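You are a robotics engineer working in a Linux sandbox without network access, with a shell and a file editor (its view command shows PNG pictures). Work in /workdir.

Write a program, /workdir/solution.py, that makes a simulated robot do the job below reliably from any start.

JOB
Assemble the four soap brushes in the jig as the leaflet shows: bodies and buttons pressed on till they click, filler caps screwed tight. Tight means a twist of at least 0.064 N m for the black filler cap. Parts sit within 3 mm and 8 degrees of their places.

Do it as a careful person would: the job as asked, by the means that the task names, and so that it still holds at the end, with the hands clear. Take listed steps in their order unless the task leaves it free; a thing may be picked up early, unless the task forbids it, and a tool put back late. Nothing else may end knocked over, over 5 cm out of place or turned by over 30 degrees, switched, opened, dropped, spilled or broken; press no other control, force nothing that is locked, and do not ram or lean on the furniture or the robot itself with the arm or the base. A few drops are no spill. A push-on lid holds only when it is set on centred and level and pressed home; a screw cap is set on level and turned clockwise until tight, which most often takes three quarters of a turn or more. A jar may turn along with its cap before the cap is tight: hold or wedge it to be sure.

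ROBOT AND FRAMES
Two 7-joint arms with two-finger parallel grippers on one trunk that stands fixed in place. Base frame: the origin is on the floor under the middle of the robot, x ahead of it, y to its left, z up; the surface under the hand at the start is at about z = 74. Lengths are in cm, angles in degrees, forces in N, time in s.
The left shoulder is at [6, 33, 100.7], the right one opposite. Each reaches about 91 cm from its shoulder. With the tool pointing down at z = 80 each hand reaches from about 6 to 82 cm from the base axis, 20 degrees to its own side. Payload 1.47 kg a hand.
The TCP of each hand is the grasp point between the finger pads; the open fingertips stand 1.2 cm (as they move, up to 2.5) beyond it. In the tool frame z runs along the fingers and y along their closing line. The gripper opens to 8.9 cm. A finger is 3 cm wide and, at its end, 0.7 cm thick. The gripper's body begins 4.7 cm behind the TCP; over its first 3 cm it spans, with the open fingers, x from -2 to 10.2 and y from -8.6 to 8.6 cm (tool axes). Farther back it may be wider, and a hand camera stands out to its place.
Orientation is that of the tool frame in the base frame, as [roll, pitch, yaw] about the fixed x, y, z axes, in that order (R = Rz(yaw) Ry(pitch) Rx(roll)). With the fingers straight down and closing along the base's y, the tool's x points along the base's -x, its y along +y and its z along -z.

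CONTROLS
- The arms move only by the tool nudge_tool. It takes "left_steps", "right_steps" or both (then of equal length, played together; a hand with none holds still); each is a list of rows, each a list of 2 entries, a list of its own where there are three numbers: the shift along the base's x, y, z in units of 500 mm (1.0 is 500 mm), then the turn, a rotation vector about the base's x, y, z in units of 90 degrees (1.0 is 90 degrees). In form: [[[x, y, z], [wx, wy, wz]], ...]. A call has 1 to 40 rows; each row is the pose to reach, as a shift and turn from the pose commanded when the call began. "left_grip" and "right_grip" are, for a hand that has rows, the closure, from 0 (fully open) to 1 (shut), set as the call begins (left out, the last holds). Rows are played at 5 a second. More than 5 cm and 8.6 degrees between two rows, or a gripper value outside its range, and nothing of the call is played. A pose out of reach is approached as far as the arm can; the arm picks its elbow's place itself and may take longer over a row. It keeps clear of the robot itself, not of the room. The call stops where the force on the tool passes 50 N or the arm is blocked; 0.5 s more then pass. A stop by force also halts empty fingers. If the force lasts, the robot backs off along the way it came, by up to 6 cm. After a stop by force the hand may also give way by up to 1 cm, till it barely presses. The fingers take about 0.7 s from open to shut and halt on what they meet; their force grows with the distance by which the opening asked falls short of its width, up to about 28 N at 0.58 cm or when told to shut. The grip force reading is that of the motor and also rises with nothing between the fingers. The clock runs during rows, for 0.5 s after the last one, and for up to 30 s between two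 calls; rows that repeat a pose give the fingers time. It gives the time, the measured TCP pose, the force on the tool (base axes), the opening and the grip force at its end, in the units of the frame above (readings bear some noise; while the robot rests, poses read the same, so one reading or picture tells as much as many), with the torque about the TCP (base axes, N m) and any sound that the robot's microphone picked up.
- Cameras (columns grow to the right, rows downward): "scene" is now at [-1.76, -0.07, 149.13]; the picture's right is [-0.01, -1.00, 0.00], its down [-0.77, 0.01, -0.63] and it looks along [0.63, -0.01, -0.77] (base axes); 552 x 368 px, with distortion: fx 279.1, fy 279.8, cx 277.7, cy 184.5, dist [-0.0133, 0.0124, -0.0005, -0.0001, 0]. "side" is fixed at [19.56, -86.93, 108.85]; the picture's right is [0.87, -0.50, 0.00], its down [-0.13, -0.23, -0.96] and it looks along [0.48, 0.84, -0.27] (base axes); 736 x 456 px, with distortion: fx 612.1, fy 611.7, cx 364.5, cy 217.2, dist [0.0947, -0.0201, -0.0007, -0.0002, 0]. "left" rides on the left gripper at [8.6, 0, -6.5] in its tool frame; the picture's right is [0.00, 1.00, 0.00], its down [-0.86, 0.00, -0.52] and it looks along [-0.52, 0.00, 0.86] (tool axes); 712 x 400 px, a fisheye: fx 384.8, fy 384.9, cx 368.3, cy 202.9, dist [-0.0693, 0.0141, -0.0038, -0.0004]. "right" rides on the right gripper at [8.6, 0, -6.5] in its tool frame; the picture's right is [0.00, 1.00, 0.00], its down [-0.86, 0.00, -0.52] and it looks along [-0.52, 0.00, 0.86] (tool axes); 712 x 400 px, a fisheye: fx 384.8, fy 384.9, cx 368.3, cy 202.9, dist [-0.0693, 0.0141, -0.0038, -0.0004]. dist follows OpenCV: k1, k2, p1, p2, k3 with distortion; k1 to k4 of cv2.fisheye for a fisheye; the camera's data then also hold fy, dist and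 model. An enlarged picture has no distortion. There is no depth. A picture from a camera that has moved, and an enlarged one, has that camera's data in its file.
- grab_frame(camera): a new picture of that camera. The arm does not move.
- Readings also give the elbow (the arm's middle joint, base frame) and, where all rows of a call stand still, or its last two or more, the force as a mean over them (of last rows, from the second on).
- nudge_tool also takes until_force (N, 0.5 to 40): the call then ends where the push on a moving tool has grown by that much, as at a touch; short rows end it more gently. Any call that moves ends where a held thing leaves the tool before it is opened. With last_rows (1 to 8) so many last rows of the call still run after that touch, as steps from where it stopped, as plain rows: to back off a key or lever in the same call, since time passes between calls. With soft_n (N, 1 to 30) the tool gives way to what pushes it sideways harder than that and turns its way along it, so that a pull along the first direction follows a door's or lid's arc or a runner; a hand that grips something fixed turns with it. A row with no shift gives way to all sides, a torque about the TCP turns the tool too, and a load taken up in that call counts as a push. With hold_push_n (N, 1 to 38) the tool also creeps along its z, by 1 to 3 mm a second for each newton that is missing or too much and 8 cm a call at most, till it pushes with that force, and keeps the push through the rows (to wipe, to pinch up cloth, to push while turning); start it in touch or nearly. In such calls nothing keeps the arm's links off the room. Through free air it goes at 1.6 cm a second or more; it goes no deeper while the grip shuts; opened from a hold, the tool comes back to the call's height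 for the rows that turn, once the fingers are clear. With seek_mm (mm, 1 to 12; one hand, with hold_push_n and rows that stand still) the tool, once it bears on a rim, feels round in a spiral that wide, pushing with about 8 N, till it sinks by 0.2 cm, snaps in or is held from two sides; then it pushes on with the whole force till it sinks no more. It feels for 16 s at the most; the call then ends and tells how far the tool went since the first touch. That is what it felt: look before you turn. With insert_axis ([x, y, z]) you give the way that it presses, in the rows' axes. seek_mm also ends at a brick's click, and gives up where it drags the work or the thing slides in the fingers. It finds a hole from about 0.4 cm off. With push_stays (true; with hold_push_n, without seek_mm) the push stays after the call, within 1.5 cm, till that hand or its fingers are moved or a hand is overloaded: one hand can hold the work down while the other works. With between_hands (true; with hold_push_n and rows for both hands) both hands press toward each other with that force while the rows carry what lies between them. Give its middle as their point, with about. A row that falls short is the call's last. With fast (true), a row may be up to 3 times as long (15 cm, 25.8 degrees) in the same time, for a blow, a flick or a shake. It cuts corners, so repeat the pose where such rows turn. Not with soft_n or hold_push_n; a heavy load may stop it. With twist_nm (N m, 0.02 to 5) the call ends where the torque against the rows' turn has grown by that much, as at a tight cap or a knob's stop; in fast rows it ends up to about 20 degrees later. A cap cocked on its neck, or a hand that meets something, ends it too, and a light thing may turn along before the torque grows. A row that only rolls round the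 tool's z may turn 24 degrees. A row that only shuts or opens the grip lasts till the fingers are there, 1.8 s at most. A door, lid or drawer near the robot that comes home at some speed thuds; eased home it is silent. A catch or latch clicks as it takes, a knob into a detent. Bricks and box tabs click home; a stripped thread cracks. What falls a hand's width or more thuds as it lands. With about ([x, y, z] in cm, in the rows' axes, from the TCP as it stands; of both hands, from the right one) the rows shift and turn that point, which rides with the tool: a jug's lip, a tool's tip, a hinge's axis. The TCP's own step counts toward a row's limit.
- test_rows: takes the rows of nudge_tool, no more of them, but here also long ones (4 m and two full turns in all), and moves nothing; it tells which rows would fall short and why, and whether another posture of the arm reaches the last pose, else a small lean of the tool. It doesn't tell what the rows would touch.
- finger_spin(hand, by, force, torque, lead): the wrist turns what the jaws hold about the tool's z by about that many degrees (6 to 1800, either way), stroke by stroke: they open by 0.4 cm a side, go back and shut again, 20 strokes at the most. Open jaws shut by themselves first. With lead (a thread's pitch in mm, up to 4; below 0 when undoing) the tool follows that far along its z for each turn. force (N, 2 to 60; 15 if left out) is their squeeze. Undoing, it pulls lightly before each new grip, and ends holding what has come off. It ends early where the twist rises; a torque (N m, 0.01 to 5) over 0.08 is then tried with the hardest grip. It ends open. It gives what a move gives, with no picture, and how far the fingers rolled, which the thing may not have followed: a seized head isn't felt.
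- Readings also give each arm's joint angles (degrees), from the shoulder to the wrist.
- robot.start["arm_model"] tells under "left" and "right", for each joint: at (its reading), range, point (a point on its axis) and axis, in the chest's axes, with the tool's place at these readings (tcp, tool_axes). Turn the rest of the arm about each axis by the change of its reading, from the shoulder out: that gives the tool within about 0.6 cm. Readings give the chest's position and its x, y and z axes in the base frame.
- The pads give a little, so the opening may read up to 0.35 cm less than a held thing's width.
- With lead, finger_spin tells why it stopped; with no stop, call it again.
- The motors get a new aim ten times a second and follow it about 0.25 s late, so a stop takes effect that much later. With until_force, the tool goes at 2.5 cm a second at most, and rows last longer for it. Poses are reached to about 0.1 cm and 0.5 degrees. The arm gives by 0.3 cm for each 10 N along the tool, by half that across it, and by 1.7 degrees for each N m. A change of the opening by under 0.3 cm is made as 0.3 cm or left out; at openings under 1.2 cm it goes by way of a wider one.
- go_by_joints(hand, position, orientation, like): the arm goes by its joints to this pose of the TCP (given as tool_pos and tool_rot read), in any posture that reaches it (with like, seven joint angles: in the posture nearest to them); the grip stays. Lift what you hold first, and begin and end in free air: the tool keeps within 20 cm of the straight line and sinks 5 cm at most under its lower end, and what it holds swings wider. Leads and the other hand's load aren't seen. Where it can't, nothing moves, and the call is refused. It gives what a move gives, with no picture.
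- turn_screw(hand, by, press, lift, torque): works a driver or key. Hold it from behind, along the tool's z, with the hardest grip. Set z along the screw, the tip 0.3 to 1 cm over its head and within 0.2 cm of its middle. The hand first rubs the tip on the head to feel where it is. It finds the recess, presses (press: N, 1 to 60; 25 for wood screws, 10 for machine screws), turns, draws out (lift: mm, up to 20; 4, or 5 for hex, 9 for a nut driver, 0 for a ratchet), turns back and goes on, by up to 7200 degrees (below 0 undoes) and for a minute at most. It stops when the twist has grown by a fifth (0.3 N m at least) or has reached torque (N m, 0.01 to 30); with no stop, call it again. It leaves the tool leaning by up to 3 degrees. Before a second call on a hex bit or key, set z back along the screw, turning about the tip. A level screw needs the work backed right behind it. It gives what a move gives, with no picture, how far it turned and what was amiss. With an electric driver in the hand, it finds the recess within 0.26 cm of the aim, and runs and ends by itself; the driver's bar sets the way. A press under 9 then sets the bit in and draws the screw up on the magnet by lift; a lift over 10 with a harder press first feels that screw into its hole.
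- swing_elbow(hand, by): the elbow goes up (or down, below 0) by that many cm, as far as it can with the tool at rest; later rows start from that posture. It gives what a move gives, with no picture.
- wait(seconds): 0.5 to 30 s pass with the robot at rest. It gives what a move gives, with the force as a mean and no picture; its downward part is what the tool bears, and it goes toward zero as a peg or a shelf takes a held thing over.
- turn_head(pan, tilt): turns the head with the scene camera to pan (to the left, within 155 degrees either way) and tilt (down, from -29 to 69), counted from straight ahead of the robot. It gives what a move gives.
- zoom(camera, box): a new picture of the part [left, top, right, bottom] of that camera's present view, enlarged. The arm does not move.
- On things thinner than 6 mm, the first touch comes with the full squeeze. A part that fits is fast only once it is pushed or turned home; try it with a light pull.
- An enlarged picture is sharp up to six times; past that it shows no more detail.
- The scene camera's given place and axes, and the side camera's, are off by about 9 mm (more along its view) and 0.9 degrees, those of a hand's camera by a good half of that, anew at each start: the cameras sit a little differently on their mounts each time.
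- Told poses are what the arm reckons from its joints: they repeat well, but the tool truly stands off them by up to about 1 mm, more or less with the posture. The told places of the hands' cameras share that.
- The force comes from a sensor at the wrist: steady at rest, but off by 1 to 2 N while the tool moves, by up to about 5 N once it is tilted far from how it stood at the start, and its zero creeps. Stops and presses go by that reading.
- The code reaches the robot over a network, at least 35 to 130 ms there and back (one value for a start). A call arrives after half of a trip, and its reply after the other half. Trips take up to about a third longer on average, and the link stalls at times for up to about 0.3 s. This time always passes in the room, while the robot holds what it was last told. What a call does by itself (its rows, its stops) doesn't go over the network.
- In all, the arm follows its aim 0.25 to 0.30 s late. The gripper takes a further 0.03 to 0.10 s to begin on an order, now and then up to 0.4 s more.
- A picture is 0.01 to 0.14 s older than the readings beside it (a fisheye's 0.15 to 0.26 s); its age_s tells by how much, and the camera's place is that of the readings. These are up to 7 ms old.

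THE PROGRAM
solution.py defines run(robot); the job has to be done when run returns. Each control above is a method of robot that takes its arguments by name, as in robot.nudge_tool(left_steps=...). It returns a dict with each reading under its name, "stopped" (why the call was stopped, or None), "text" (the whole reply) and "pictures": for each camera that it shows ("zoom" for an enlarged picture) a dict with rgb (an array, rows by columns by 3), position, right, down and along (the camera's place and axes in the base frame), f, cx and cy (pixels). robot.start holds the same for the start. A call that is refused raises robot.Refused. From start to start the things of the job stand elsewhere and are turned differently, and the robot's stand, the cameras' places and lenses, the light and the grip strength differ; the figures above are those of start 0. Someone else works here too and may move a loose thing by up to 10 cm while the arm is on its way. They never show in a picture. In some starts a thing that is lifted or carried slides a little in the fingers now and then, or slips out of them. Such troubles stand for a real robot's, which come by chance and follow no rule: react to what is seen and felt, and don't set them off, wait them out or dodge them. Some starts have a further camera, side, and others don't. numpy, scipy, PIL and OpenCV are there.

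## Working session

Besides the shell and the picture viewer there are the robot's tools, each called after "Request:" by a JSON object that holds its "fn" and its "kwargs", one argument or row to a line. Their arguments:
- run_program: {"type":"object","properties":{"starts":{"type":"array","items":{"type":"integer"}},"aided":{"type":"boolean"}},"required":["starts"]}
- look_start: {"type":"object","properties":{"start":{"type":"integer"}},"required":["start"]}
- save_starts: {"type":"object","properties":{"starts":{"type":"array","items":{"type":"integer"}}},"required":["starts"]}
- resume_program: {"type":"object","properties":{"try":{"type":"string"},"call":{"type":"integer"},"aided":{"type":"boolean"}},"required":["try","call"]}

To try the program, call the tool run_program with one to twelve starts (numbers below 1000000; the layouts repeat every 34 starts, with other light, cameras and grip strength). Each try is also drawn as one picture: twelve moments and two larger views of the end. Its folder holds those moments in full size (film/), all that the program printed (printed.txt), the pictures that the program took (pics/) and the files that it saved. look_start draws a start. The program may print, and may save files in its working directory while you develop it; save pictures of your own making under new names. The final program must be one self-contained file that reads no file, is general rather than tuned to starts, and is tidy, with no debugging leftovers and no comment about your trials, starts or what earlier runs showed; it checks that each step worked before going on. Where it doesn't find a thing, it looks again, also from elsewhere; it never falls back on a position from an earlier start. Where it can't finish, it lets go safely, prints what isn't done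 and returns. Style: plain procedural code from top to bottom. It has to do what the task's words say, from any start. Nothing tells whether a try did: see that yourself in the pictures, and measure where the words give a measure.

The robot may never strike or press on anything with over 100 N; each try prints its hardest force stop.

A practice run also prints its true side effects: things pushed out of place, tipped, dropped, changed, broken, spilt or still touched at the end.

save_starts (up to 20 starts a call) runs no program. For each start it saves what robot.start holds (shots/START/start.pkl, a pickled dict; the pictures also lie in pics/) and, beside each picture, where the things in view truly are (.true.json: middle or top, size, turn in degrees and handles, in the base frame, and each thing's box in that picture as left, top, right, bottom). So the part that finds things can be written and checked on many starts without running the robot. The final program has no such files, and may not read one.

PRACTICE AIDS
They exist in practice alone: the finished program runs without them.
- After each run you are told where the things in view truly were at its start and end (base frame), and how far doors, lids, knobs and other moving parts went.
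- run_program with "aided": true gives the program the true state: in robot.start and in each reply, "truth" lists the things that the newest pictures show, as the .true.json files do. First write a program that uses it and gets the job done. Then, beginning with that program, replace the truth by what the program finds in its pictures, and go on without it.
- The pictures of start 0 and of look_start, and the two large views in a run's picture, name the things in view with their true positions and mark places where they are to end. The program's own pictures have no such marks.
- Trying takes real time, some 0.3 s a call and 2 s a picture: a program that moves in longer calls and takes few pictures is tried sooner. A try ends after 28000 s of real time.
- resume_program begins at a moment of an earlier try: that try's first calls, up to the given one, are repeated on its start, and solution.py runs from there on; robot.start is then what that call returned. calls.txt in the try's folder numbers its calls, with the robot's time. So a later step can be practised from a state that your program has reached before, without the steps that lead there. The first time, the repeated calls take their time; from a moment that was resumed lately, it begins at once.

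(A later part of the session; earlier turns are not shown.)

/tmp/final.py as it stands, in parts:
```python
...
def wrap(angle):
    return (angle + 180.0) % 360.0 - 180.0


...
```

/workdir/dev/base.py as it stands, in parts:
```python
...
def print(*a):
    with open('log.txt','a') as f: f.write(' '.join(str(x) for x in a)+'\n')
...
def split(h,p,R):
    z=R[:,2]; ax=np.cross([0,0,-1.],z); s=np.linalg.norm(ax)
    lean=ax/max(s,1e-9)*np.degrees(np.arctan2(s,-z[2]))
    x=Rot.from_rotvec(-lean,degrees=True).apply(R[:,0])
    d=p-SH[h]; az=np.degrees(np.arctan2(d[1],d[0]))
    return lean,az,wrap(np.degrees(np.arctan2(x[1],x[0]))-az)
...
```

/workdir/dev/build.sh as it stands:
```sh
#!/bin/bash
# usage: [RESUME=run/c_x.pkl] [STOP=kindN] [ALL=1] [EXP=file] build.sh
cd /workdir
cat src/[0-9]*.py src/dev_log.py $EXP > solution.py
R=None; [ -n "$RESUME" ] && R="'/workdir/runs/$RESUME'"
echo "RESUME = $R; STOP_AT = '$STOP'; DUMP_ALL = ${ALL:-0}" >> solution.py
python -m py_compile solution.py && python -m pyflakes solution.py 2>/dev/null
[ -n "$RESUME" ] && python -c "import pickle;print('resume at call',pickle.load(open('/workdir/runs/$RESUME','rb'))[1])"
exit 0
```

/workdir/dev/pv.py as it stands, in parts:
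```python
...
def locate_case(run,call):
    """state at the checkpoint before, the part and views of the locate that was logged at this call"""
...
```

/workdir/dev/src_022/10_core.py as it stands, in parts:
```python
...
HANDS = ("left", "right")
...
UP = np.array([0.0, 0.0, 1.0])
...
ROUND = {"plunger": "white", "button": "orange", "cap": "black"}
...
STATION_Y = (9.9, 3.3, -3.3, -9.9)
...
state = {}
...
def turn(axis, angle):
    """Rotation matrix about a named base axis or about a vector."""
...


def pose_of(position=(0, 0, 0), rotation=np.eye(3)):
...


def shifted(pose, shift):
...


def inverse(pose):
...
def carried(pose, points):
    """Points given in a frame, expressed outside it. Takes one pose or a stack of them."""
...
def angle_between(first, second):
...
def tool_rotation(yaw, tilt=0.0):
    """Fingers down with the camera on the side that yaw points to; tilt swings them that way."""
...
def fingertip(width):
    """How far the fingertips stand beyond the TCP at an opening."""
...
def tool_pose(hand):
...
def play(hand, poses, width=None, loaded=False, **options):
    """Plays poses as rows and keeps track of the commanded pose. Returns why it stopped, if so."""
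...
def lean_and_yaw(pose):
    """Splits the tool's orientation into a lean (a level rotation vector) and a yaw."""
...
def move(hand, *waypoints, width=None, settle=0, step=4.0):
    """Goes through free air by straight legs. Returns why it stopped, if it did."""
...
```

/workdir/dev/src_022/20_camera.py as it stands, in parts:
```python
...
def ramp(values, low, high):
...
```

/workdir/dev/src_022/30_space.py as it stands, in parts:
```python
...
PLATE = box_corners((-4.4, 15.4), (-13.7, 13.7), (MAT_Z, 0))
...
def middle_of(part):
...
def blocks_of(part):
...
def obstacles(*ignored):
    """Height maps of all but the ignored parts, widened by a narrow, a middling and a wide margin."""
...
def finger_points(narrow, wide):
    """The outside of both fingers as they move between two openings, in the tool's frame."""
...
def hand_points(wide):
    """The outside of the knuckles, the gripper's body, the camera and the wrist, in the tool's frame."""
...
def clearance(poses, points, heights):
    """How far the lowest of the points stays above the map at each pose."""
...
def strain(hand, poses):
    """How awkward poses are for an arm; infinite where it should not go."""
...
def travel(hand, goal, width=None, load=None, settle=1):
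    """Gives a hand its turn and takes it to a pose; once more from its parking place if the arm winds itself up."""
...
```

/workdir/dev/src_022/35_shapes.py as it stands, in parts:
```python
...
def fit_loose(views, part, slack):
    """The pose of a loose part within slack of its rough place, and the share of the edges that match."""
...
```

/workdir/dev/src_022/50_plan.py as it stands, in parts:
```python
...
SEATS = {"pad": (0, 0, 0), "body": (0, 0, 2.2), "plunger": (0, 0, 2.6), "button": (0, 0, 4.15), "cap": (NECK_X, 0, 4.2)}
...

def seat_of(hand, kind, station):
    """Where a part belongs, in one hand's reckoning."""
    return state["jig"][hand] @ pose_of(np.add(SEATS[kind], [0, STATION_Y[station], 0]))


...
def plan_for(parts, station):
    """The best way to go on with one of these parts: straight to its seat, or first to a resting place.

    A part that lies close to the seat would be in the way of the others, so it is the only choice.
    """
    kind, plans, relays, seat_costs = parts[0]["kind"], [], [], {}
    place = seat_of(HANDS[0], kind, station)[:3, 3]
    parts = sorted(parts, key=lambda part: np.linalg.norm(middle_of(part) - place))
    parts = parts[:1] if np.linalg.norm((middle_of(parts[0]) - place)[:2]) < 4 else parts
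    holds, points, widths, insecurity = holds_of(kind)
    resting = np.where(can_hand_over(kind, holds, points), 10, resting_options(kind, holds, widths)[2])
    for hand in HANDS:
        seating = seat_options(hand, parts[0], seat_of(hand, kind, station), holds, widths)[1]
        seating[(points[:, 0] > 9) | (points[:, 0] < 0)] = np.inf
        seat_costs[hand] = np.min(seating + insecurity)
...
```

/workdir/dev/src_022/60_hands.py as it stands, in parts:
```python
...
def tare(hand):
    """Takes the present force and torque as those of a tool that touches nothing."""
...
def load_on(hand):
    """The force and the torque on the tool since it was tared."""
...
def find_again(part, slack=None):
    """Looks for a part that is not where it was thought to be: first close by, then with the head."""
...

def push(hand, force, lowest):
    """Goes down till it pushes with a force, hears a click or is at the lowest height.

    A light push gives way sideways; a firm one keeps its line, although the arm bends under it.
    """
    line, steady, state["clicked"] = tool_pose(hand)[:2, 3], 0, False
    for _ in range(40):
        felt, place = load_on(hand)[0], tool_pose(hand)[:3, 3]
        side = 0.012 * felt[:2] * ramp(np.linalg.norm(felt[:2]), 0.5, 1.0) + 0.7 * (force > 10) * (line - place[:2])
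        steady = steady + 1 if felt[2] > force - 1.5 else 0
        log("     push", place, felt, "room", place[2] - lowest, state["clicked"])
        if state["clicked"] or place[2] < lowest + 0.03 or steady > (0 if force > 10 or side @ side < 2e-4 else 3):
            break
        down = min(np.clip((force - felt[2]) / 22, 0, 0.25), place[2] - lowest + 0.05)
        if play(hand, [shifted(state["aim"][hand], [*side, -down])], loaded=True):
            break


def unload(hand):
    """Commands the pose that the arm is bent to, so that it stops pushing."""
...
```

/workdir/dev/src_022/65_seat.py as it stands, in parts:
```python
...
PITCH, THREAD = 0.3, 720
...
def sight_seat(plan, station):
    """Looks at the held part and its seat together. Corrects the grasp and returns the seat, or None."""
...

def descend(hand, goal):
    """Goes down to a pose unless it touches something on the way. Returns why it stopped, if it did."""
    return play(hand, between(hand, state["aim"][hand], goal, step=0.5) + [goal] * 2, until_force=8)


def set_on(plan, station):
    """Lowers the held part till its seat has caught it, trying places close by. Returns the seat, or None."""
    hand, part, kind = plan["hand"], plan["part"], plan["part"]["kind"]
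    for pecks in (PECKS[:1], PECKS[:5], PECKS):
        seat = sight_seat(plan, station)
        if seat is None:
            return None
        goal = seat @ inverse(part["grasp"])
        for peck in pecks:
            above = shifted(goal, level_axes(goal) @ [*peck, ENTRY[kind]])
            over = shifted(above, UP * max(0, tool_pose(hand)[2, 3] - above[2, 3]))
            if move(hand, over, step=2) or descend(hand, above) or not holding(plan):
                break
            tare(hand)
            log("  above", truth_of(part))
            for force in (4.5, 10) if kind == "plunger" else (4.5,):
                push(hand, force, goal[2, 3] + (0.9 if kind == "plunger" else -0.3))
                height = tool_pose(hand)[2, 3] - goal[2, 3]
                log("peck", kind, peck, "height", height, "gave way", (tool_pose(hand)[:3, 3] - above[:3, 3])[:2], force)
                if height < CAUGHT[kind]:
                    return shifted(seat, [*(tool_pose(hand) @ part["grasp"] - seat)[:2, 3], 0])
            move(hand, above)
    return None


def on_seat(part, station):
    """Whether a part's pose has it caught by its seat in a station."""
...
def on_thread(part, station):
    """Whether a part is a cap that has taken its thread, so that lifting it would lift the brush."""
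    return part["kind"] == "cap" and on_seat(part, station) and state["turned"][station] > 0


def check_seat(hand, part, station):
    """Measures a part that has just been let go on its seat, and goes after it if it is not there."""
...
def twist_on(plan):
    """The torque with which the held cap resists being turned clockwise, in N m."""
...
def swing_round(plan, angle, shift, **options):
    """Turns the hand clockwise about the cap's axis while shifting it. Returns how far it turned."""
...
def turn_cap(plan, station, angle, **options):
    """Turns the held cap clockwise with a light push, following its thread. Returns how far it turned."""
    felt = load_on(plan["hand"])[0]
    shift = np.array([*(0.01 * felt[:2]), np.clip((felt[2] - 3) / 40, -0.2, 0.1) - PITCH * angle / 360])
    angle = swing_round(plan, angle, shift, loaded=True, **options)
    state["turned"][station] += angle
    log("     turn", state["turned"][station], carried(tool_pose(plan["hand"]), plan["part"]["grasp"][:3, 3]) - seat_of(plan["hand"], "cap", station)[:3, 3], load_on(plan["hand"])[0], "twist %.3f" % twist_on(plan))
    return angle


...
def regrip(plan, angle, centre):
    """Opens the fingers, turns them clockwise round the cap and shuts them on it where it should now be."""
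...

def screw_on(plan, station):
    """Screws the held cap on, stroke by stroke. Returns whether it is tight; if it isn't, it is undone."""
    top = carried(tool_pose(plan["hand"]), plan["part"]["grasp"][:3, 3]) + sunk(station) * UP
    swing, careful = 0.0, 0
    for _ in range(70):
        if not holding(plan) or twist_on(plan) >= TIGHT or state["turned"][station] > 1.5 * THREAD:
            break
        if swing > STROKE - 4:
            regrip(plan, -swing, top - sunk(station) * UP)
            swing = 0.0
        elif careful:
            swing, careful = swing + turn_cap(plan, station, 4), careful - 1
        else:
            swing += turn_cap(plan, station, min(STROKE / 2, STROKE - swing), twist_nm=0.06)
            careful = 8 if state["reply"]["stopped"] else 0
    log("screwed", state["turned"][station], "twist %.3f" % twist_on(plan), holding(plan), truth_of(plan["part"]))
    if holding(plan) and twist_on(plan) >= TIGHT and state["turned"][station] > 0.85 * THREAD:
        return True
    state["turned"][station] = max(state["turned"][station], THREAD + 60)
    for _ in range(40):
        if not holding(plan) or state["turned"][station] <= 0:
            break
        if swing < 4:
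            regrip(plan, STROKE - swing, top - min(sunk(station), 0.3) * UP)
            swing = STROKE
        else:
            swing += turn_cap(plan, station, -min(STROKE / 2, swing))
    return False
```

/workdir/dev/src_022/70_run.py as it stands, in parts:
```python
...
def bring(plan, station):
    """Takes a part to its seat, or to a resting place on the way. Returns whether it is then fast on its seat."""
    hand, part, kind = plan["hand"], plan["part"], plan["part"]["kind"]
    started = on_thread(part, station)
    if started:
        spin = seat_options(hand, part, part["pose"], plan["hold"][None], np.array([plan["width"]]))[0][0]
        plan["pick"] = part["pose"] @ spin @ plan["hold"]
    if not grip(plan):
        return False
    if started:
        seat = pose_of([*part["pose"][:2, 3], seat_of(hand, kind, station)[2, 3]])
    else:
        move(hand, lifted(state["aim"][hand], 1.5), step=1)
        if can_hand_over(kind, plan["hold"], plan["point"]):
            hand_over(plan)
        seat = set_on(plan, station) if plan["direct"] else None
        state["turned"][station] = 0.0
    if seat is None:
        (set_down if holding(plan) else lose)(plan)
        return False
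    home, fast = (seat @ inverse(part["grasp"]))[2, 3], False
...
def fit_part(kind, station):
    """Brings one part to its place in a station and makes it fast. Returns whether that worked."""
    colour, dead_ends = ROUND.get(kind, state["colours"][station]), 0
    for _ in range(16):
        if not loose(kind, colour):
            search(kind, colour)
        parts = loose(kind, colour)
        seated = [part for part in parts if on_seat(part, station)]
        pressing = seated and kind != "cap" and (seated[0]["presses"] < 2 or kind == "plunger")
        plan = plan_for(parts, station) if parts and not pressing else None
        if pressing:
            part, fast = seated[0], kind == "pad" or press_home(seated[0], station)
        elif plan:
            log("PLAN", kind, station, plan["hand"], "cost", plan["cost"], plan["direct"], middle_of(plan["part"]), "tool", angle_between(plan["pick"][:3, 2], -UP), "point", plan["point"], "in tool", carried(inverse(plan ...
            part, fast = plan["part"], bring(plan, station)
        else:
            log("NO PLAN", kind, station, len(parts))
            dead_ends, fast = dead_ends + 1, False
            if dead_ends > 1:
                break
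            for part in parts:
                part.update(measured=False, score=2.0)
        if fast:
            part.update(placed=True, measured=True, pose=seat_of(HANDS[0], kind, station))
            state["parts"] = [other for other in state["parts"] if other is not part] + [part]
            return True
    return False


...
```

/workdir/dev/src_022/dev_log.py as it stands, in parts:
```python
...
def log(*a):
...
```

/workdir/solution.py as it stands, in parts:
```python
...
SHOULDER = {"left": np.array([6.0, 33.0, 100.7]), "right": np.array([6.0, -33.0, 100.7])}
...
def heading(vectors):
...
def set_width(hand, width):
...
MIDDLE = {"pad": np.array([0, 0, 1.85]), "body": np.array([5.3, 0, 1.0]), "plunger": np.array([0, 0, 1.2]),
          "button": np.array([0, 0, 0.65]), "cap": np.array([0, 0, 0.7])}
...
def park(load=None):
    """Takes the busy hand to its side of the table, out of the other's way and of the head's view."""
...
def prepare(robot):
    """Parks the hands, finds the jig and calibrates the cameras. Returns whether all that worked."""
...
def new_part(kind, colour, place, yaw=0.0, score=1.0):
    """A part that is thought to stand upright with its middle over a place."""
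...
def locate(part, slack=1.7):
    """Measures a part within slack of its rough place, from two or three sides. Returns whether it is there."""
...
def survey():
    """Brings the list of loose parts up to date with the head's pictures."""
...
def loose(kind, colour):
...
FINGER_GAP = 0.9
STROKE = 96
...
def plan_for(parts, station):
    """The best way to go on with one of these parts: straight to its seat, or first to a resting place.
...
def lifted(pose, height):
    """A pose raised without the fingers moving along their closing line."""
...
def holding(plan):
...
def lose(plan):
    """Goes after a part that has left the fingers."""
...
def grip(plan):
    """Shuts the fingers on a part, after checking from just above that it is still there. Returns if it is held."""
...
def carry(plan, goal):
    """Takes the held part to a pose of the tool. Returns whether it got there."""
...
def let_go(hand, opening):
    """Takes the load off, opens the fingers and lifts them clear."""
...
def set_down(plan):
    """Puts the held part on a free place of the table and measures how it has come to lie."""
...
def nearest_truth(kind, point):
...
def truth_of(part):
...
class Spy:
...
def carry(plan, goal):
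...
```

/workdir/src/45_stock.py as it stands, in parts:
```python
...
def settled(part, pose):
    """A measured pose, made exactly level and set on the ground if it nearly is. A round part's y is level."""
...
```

View /tmp/v.png

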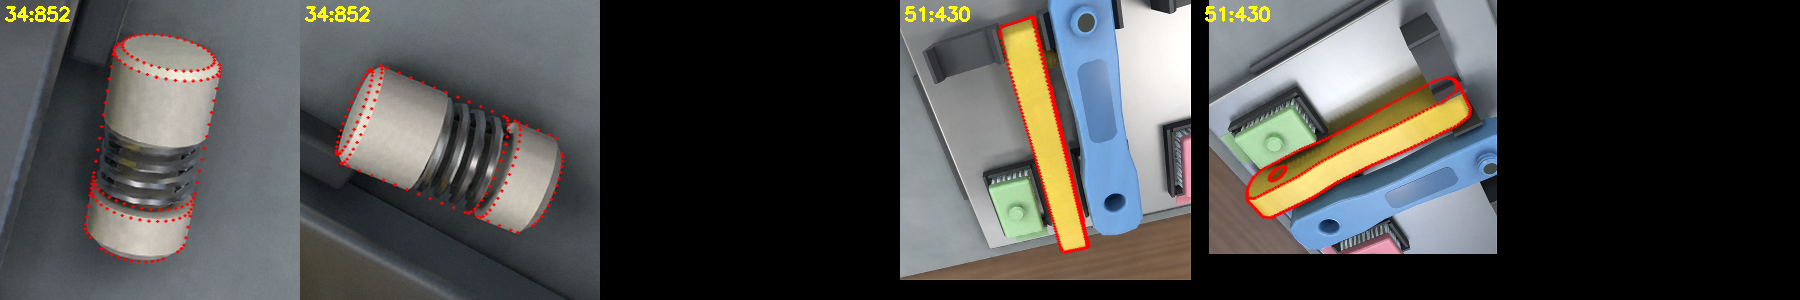

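```bash
cd /workdir; cat > /tmp/p.py <<'E'
import re
def sub(f,a,b,n=1):
    s=open('/workdir/src/'+f).read(); assert s.count(a)>=1,(f,a); 
    if n==1: assert s.count(a)==1,(f,a,s.count(a))
    open('/workdir/src/'+f,'w').write(s.replace(a,b))
E
cat > src/62_rake.py <<'E'


# ---------------------------------------------------------------- freeing a part that no grip fits

LANE_PITCH, LANE_END = 6.6, -2.9


def strokes_for(part):
    """Ways to draw a part toward the robot with the shut fingertips, each as cost, hand and lowest poses.

    In the jig the fingers keep to the lane between two stations. They start behind the part or on top of it.
    """
    bench, heights, strokes = state["bench"], obstacles(part)[0], []
    corners = carried(inverse(bench), np.vstack(blocks_of(part)))
    rear = corners[:, 0].max()
    _, side, top = (lambda end: (0, end[:, 1].mean(), end[:, 2].max()))(corners[corners[:, 0] > rear - 2.5])
    in_jig = abs(side) < PLATE[:, 1].max() and LANE_END < rear < PLATE[:, 0].max()
    lanes = [LANE_PITCH * round(side / LANE_PITCH)] if in_jig else side + np.arange(-1.5, 1.6, 0.3)
    last = LANE_END + 0.7 if in_jig and part["kind"] in ROUND else max(rear - 2.5, -25)
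    spans = [(rear + 2, last, 0)] + [(rear - back, max(rear - back - 3.5, -25), 3 + back) for back in (1, 1.5, 2, 2.5)]
    points = np.vstack([finger_points(0, 0) * [0.9 if in_jig else 1, 1, 1], hand_points(0)])
    for yaw in (0, 90, 180, 270) if part["kind"] == "body" else (90, 270):
        for lean in (0, 10, 20):
            rotation = turn("y", -lean) @ tool_rotation(yaw)
            tool = pose_of(-rotation[:, 2] * fingertip(0), rotation)
            for lane in lanes:
                for first, last, cost in spans:
                    poses = np.array([bench @ shifted(tool, [x, lane, 0]) for x in np.arange(first, last - 0.15, -0.3)])
                    if len(poses) > 5 and abs(lane - side) < 1.9:
                        floor = np.maximum.accumulate(0.05 - clearance(poses, points, heights))
                        poses[:, 2, 3] += floor[np.minimum(np.arange(len(floor)) + 1, len(floor) - 1)]
                        bite = top - floor[-1] - carried(tool, points)[:, 2].min()
                        cost += abs(lane - side) + 2 * ramp(bite, 1, 0) if bite > 0.03 else np.inf
                        strokes += [(cost + strain(hand, poses).max(), hand, state["jig"][hand] @ inverse(bench) @ poses)
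                                    for hand in HANDS]
    return [stroke for stroke in strokes if np.isfinite(stroke[0])]


def drag(hand, stroke):
    """Follows a stroke with a light touch, giving way sideways and rising over what holds the fingers back."""
    axes, index, aside = state["bench"][:3, :3], 0, 0.0
    for _ in range(len(stroke) + 8):
        felt = load_on(hand)[0] @ axes
        held = felt[0] > 5
        index, aside = index + (not held), aside + 0.012 * felt[1] * ramp(abs(felt[1]), 0.5, 1)
        if index == len(stroke):
            break
        height = state["aim"][hand][2, 3] + (0.15 if held else np.clip((felt[2] - 3) / 25, -0.15, 0.2))
        log("     drag", index, carried(inverse(state["bench"]) @ tool_pose(hand), [0, 0, fingertip(0)]), felt)
        if play(hand, [shifted(stroke[index], axes @ [0, aside, max(height - stroke[index][2, 3], 0)])], loaded=True):
            break


def rake(part):
    """Draws a part toward the robot and finds it again. Returns whether there was a way to try that."""
    _, hand, stroke = min(strokes_for(part), key=lambda stroke: stroke[0], default=(None, None, None))
    log("RAKE", part["kind"], carried(inverse(state["bench"]), middle_of(part)), _, hand, None if hand is None else [carried(inverse(state["bench"]) @ pose, [0, 0, fingertip(0)]) for pose in stroke[[0, -1]]])
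    if hand is None or travel(hand, shifted(stroke[0], 5.5 * UP), width=0, settle=2):
        return False
    tare(hand)
    top = np.vstack(blocks_of(part))[:, 2].max() + fingertip(0)
    if not descend(hand, shifted(stroke[0], UP * np.clip(top + 0.5 - stroke[0][2, 3], 0.5, 5))):
        push(hand, 3, stroke[0][2, 3])
        drag(hand, stroke)
    unload(hand)
    way = (tool_pose(hand) - stroke[0])[:3, 3] * [1, 1, 0]
    move(hand, shifted(state["aim"][hand], 5.5 * UP), step=1)
    state["lost"].append(dict(part))
    part.update(pose=shifted(part["pose"], 0.8 * way), failed=[])
    find_again(part, 4)
    return True
E
cat >> /tmp/p.py <<'E'
sub('62_rake.py','''    _, side, top = (lambda end: (0, end[:, 1].mean(), end[:, 2].max()))(corners[corners[:, 0] > rear - 2.5])
''','''    corners = corners[corners[:, 0] > rear - 2.5]
    side, top = corners[:, 1].mean(), corners[:, 2].max()
''')
sub('50_plan.py','''def seat_of(hand, kind, station):
    """Where a part belongs, in one hand's reckoning."""
    return state["jig"][hand] @ pose_of(np.add(SEATS[kind], [0, STATION_Y[station], 0]))''','''def seat_of(hand, kind, station):
    """Where a part belongs, in one hand's reckoning or, without a hand, in that of the maps."""
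    return state["jig"].get(hand, state["bench"]) @ pose_of(np.add(SEATS[kind], [0, STATION_Y[station], 0]))''')
for f in ('50_plan.py','65_seat.py','70_run.py'): sub(f,'seat_of(HANDS[0], ','seat_of(None, ',0)
s=open('/workdir/src/65_seat.py').read()
d=s[s.index('def descend('):s.index('def set_on(')]
sub('65_seat.py',d,'')
sub('60_hands.py','def push(hand',d+'def push(hand')
sub('70_run.py','''            if dead_ends > 1:
                break
            for part in parts:
                part.update(measured=False, score=2.0)
''','''            if dead_ends > 5:
                break
            parts.sort(key=lambda part: np.linalg.norm(middle_of(part) - seat_of(None, kind, station)[:3, 3]))
            if not any(rake(part) for part in parts):
                dead_ends += 2
                for part in parts:
                    part.update(measured=False, score=2.0)
''')
E
python /tmp/p.py; cat > dev/x20.py <<'E'
exec(open('/workdir/dev/pv.py').read())
for a in sys.argv[2:]:
    s,c=a.split(':'); run='%s_start%s'%(sys.argv[1],s); views,part,slack,l=locate_case(run,int(c))
    pose,share=fit_loose(views,part,slack)
    for p in state['parts']:
        if p['placed']: p['pose']=state['bench']@inverse(state['jig']['left'])@p['pose']
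    part.update(pose=settled(part,pose),measured=True); state['parts'].append(part)
    t=time.time(); S=sorted(strokes_for(part),key=lambda s:s[0])
    print(a,part['kind'],carried(inverse(state['bench']),middle_of(part)),'tilt %.0f'%angle_between(pose[:3,2],UP),len(S),'%.1fs'%(time.time()-t))
    for c,h,P in S[:2]: print('   %.2f'%c,h,[carried(inverse(state['bench'])@p,[0,0,fingertip(0)]) for p in P[[0,-1]]],lean_and_yaw(P[0]))
E
python dev/x20.py 022 34:852 36:820 38:741 38:939 39:1389 43:1083 45:788 51:430 | sed 's/array//g'
```

```text
34:852 plunger [ -0.22 -15.1   -0.6 ] tilt 89 240 0.2s
   1.35 right [([  3.05, -16.05,  -1.15]), ([ -1.45, -16.05,  -1.15])] (([ 0., -0.,  0.]), np.float64(89.9849845818636))
   1.42 right [([  3.05, -16.05,  -1.02]), ([ -1.45, -16.05,  -1.02])] (([ -0., -10.,   0.]), np.float64(89.9849845818636))
36:820 button [ 0.11 -6.    1.27] tilt 134 60 0.0s
   0.92 left [([ 3.13, -6.58,  1.07]), ([-2.27, -6.57,  1.07])] (([ -0., -10.,   0.]), np.float64(-90.00244390640755))
   0.96 right [([ 3.25, -6.6 ,  1.1 ]), ([-2.15, -6.6 ,  1.1 ])] (([ 0., -0.,  0.]), np.float64(90.11299134565672))
38:741 plunger [ 2.04 -6.16  1.2 ] tilt 0 60 0.0s
   0.70 right [([ 4.64, -6.6 ,  0.59]), ([-2.26, -6.6 ,  1.1 ])] (([ 0., -0.,  0.]), np.float64(90.10497193358404))
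   0.79 right [([ 4.64, -6.6 ,  1.11]), ([-2.26, -6.6 ,  1.23])] (([  0.02, -10.  ,   0.  ]), np.float64(90.10497193358404))
38:939 button [-1.26 -6.15  1.1 ] tilt 90 48 0.0s
   4.77 left [([-1.12, -6.6 ,  1.07]), ([-4.72, -6.6 ,  1.07])] (([ 0., -0.,  0.]), np.float64(-89.94039790794598))
   4.83 left [([-1.12, -6.6 ,  1.2 ]), ([-4.72, -6.6 ,  1.2 ])] (([  0.01, -10.  ,   0.  ]), np.float64(-89.94039790794598))
39:1389 cap [3.93 0.24 0.7 ] tilt 175 38 0.0s
   1.98 right [([ 7.03, -0.  ,  1.11]), ([-2.27, -0.  ,  1.23])] (([  0.01, -10.  ,   0.  ]), np.float64(90.05423954483207))
   1.99 left [([ 7.02, -0.21,  0.59]), ([-2.28, -0.17,  1.1 ])] (([ 0., -0.,  0.]), np.float64(-90.16798843259541))
43:1083 cap [ 9.44 -0.29  0.7 ] tilt 178 16 0.0s
   5.97 left [([8.5 , 0.08, 0.56]), ([4.9 , 0.08, 0.56])] (([ 0., -0.,  0.]), np.float64(-89.9934094334984))
   5.98 right [([8.51, 0.  , 0.59]), ([4.91, 0.  , 0.59])] (([ 0., -0.,  0.]), np.float64(89.9850350777553))
45:788 plunger [-2.7  -6.52  0.6 ] tilt 91 56 0.0s
   2.16 left [([ 0.62, -6.62,  1.11]), ([-2.08, -6.61,  1.11])] (([ 0., -0.,  0.]), np.float64(-89.99232745158915))
   2.19 right [([ 0.63, -6.6 ,  1.1 ]), ([-2.07, -6.6 ,  1.1 ])] (([ 0., -0.,  0.]), np.float64(90.16953115740549))
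51:430 body [3.74 6.5  1.71] tilt 89 35 0.1s
   1.85 left [([13.84,  6.61,  1.36]), ([9.34, 6.6 , 2.32])] (([ 0., -0.,  0.]), np.float64(0.16971173180425492))
   1.88 left [([13.84,  6.61,  2.53]), ([9.34, 6.6 , 2.53])] (([  0.03, -10.  ,   0.  ]), np.float64(0.16971173180425486))
```

```bash
cd /workdir; ls src dev; grep -n "rake\|seat_of(None" src/[0-9]*.py | head -20; cat dev/final.sh
```

```text
dev:
base.py
build.sh
cal1.py
ck.py
d1.py
drops.py
drops_b.py
e1.py
e2.py
e3.py
e4.py
e5.py
e6.py
e7.py
e8.py
err0.pkl
final.sh
fit1.py
fit2.py
jigs.pkl
lib.py
log.sh
mont.py
off.py
plan1.py
pv.py
seg.sh
show.py
spot.py
src_015
src_017
src_020
src_020b
src_022
tri.py
tri2.py
truth.py
tune.py
x1.py
x10.py
x11.py
x12.py
x13.py
x14.py
x15.py
x16.py
x17.py
x18.py
x19.py
x2.py
x20.py
x3.py
x4.py
x5.py
x6.py
x7.py
x8.py
x9.py

src:
10_core.py
20_camera.py
30_space.py
35_shapes.py
40_bench.py
45_stock.py
50_plan.py
60_hands.py
62_rake.py
65_seat.py
70_run.py
dev_log.py
src/50_plan.py:161:    place = seat_of(None, kind, station)[:3, 3]
src/62_rake.py:55:def rake(part):
src/65_seat.py:87:    offset = inverse(seat_of(None, kind, station)) @ part["pose"]
src/70_run.py:57:            parts.sort(key=lambda part: np.linalg.norm(middle_of(part) - seat_of(None, kind, station)[:3, 3]))
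src/70_run.py:58:            if not any(rake(part) for part in parts):
src/70_run.py:63:            part.update(placed=True, measured=True, pose=seat_of(None, kind, station))
#!/bin/bash
# builds the final solution.py (or $1) from src without the development lines
cd /workdir
OUT=${1:-solution.py}
cat src/[0-9]*.py | grep -Ev '^\s*log\(|# DEV$' > $OUT
python - $OUT <<'P'
import ast,sys,builtins,re
s=open(sys.argv[1]).read(); t=ast.parse(s)
top={n.name for n in t.body if isinstance(n,ast.FunctionDef)}
for n in t.body:
    if isinstance(n,ast.Assign):
        top|={x.id for k in n.targets for x in ast.walk(k) if isinstance(x,ast.Name)}
    if isinstance(n,(ast.Import,ast.ImportFrom)): top|={(a.asname or a.name) for a in n.names}
loads={x.id for x in ast.walk(t) if isinstance(x,ast.Name) and isinstance(x.ctx,ast.Load)}
print('unused top:',sorted(top-loads-{'run'}))
for f in t.body:
    if isinstance(f,ast.FunctionDef):
        st={x.id for x in ast.walk(f) if isinstance(x,ast.Name) and isinstance(x.ctx,ast.Store)}|{a.arg for x in ast.walk(f) if isinstance(x,ast.arguments) for a in x.args+x.kwonlyargs+[y for y in (x.vararg,x.kwarg) if y]}|{x.name for x in ast.walk(f) if isinstance(x,ast.FunctionDef) and x is not f}
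        ld={x.id for x in ast.walk(f) if isinstance(x,ast.Name) and isinstance(x.ctx,ast.Load)}
        if st-ld-{'_'}: print('unused in',f.name,st-ld-{'_'})
        if ld-st-top-set(dir(builtins)): print('UNDEFINED in',f.name,ld-st-top-set(dir(builtins)))
L=s.split('\n'); print(len(L),'lines; long:',[(i+1,len(l)) for i,l in enumerate(L) if len(l)>120])
P
```

```bash
cd /workdir; head -5 /tmp/p.py > /tmp/sub.py; cp /tmp/sub.py dev/sub.py; cat > /tmp/q.py <<'E'
exec(open('/workdir/dev/sub.py').read())
sub('65_seat.py','''    """Whether a part is a cap that has taken its thread, so that lifting it would lift the brush."""
    return part["kind"] == "cap" and on_seat(part, station) and state["turned"][station] > 0
''','''    """Whether a part is a cap that has gone down its neck, so that lifting it would lift the brush."""
    low = part["pose"][2, 3] < seat_of(None, "cap", station)[2, 3] + 0.3
    return part["kind"] == "cap" and on_seat(part, station) and (low or state["turned"][station] > 0)
''')
sub('65_seat.py','''    """Turns the held cap clockwise with a light push, following its thread. Returns how far it turned."""
    felt = load_on(plan["hand"])[0]
    shift = np.array([*(0.01 * felt[:2]), np.clip((felt[2] - 3) / 40, -0.2, 0.1) - PITCH * angle / 360])
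    angle = swing_round(plan, angle, shift, loaded=True, **options)
''','''    """Turns the held cap along its thread: clockwise with a light push, else without. Returns how far it turned."""
    felt = load_on(plan["hand"])[0]
    rise = np.clip((felt[2] - 3) / 40, -0.2 if angle > 0 else 0, 0.1) - PITCH * angle / 360
    angle = swing_round(plan, angle, np.array([*(0.01 * felt[:2]), rise]), loaded=True, **options)
''')
s=open('/workdir/src/65_seat.py').read()
i=s.index('    state["turned"][station] = max(state["turned"][station], THREAD + 60)')
s=s[:i]+'''    unscrew(plan, station, swing)
    return False
'''
s=s.replace('''def screw_on(''','''def unscrew(plan, station, swing):
    """Turns the held cap back till it is off its thread. The swing is how far the hand is into its stroke."""
    state["turned"][station] = min(state["turned"][station], THREAD) + 150
    for _ in range(40):
        if not holding(plan) or state["turned"][station] <= 0:
            break
        if swing < 4:
            regrip(plan, STROKE - swing, carried(tool_pose(plan["hand"]), plan["part"]["grasp"][:3, 3]))
            swing = STROKE
        else:
            swing += turn_cap(plan, station, -min(STROKE / 2, swing))


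def screw_on(''')
open('/workdir/src/65_seat.py','w').write(s)
sub('70_run.py','''        seat = pose_of([*part["pose"][:2, 3], seat_of(hand, kind, station)[2, 3]])
''','''        seat = pose_of([*part["pose"][:2, 3], seat_of(hand, kind, station)[2, 3]])
        state["turned"][station] = state["turned"][station] if state["turned"][station] > 0 else THREAD
''')
E
python /tmp/q.py
cat > dev/e9.py <<'E'

def in_bench(part): return carried(inverse(state['bench']), middle_of(part))
def truth_near(kind, point):
    t = nearest_truth(kind, point)
    return None if t is None else (carried(inverse(state['bench']), t['centre']), t['tilt'])
def bodies():
    survey()
    return [(carried(inverse(state['bench']), t['centre']), t['tilt'], t['yaw']) for t in Spy.truth or [] if t['name'].endswith('body') and t['centre'][2] > 78]
def rake_trial(kind, rng):
    colour = ROUND[kind]; plan = plan_for(loose(kind, colour), 0)
    if not (plan and grip(plan)): return log('TRIAL no pick')
    hand, part = plan['hand'], plan['part']
    move(hand, lifted(state['aim'][hand], 1.5), step=1)
    x = rng.uniform(-1.5, 4) if kind != 'cap' else rng.uniform(2, 11.5)
    place = carried(state['bench'], [x, rng.uniform(-0.6, 0.6), 6.5 if buttons_on else 5.3])
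    R = tool_rotation(heading(place - SHOULDER[hand]), 15)
    goal = pose_of(place - R @ carried(part['grasp'], MIDDLE[kind]), R)
    carry(plan, goal)
    set_width(hand, plan['width'] + 1.5); set_width(hand, plan['width'] + 1.5); set_width(hand, 0)
    others = [p for p in loose(kind, colour) if p is not part]
    lose(plan)
    for n in range(5):
        mine = [p for p in loose(kind, colour) if all(np.linalg.norm(middle_of(p) - middle_of(o)) > 1.5 for o in others)]
        for px in (x, 0, 6, 11):
            guess = new_part(kind, colour, carried(state['bench'], [px, 0, 0]))
            if not mine and locate(guess, 6): state['parts'].append(guess); mine = [guess]
        if not mine: return log('TRIAL', kind, 'x', x, 'NOT FOUND after', n)
        part = mine[0]; plan = plan_for([part], 0)
        log('TRIAL', kind, 'x', x, 'rakes', n, in_bench(part), 'tilt %.0f' % angle_between(part['pose'][:3, 2], UP), 'plan', plan and plan['cost'])
        if plan:
            if abs(in_bench(part)[1]) < 14 and in_bench(part)[0] > -7:
                got = grip(plan)
                log('TRIAL picked', got)
                if not got: continue
                move(plan['hand'], lifted(state['aim'][plan['hand']], 1.5), step=1); set_down(plan)
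            return
        if not rake(part): return log('TRIAL no rake')
def cap_trial(tilt, offset, hard, rng, station):
    plan = None
    for _ in range(4):
        plan = plan_for(loose('cap', 'black'), station)
        if plan is None: return False
        if on_thread(plan['part'], station):
            log('TRIAL cap still down'); return False
        if plan['direct']: break
        bring(plan, station)
    if not (plan['direct'] and grip(plan)): return True
    hand, part = plan['hand'], plan['part']
    move(hand, lifted(state['aim'][hand], 1.5), step=1)
    seat = sight_seat(plan, station)
    if seat is None: lose(plan); return True
    a, b = rng.uniform(0, 360, 2)
    goal = pose_of(seat[:3, 3] + turn('z', a) @ [offset, 0, 0], turn(turn('z', b)[:, 0], tilt) @ seat[:3, :3]) @ inverse(part['grasp'])
    above = shifted(goal, UP * 1.2)
    move(hand, shifted(above, UP * (tool_pose(hand)[2, 3] - above[2, 3])), step=2); descend(hand, above); tare(hand)
    if hard:
        push(hand, hard, goal[2, 3] - 0.3); log('TRIAL hard', tool_pose(hand)[2, 3] - goal[2, 3], load_on(hand)[0]); unload(hand)
    push(hand, 4.5, goal[2, 3] - 0.3)
    height = tool_pose(hand)[2, 3] - goal[2, 3]
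    state['turned'][station] = 0.0
    undone = []
    global unscrew
    keep = unscrew
    def unscrew(*a): undone.append((state['turned'][station], twist_on(plan))); keep(*a)
    fast = height < 0.9 and screw_on(plan, station)
    unscrew = keep
    log('TRIAL cap tilt', tilt, 'offset', offset, 'hard', hard, 'height', height, 'fast', fast, undone or state['turned'][station], truth_of(part))
    part.update(pose=shifted(seat, UP * max(0, tool_pose(hand)[2, 3] - goal[2, 3])), presses=0)
    if fast:
        unscrew(plan, station, 2.0 if False else STROKE / 2)
    part.update(pose=shifted(seat, UP * 0.55))
    let_go(hand, plan['width'] + FINGER_GAP)
    check_seat(hand, part, station)
    log('TRIAL after undo', in_bench(part), 'tilt %.0f' % angle_between(part['pose'][:3, 2], UP), on_seat(part, station), state['turned'][station])
    return True
def _run(robot):
    global buttons_on
    if not prepare(robot): return
    rng = np.random.default_rng(int(abs(robot.start['left_tool_pos'][0]) * 1000)); buttons_on = False
    for kind in ('pad', 'body'):
        survey()
        for station in (1, 2):
            if not fit_part(kind, station): return
    survey(); rake_trial('plunger', rng); log('TRIAL bodies', bodies())
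    if rng.random() < 0.4:
        for kind in ('plunger', 'button'):
            for station in (1, 2): fit_part(kind, station)
        buttons_on = True
    for kind in ('button', 'cap'):
        rake_trial(kind, rng); log('TRIAL bodies', bodies())
    cases = [(0, 0.12, 0), (4, 0, 0), (7, 0, 0), (11, 0, 0), (0, 0.15, 22), (5, 0.1, 22), (0, 0, 25), (8, 0, 22)]
    for i in rng.permutation(len(cases))[:2 if buttons_on else 3]:
        if not cap_trial(*cases[i], rng, 1): break
    log('TRIAL bodies', bodies())
    fit_part('cap', 2); park()
E
EXP=dev/e9.py dev/build.sh; python - <<'E'
import ast; ast.parse(open('/workdir/solution.py').read()); print('ok')
E
sed -n '/^def screw_on/,$p' src/65_seat.py
```

```text
ok
def screw_on(plan, station):
    """Screws the held cap on, stroke by stroke. Returns whether it is tight; if it isn't, it is undone."""
    top = carried(tool_pose(plan["hand"]), plan["part"]["grasp"][:3, 3]) + sunk(station) * UP
    swing, careful = 0.0, 0
    for _ in range(70):
        if not holding(plan) or twist_on(plan) >= TIGHT or state["turned"][station] > 1.5 * THREAD:
            break
        if swing > STROKE - 4:
            regrip(plan, -swing, top - sunk(station) * UP)
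            swing = 0.0
        elif careful:
            swing, careful = swing + turn_cap(plan, station, 4), careful - 1
        else:
            swing += turn_cap(plan, station, min(STROKE / 2, STROKE - swing), twist_nm=0.06)
            careful = 8 if state["reply"]["stopped"] else 0
    log("screwed", state["turned"][station], "twist %.3f" % twist_on(plan), holding(plan), truth_of(plan["part"]))
    if holding(plan) and twist_on(plan) >= TIGHT and state["turned"][station] > 0.85 * THREAD:
        return True
    unscrew(plan, station, swing)
    return False
```

```bash
cd /workdir; python - <<'E'
s=open('dev/e9.py').read()
s=s.replace("    undone = []\n","    undone = []; yaw0 = lean_and_yaw(tool_pose(hand))[1]\n").replace("2.0 if False else STROKE / 2","wrap(yaw0 - lean_and_yaw(tool_pose(hand))[1])")
open('dev/e9.py','w').write(s)
E
EXP=dev/e9.py dev/build.sh; dev/final.sh /tmp/final.py
```

```text
unused top: []
unused in fit_loose {'merit'}
1941 lines; long: [(775, 124), (876, 122), (879, 122), (916, 121), (1005, 122), (1095, 125), (1424, 125), (1605, 121), (1922, 124)]
```

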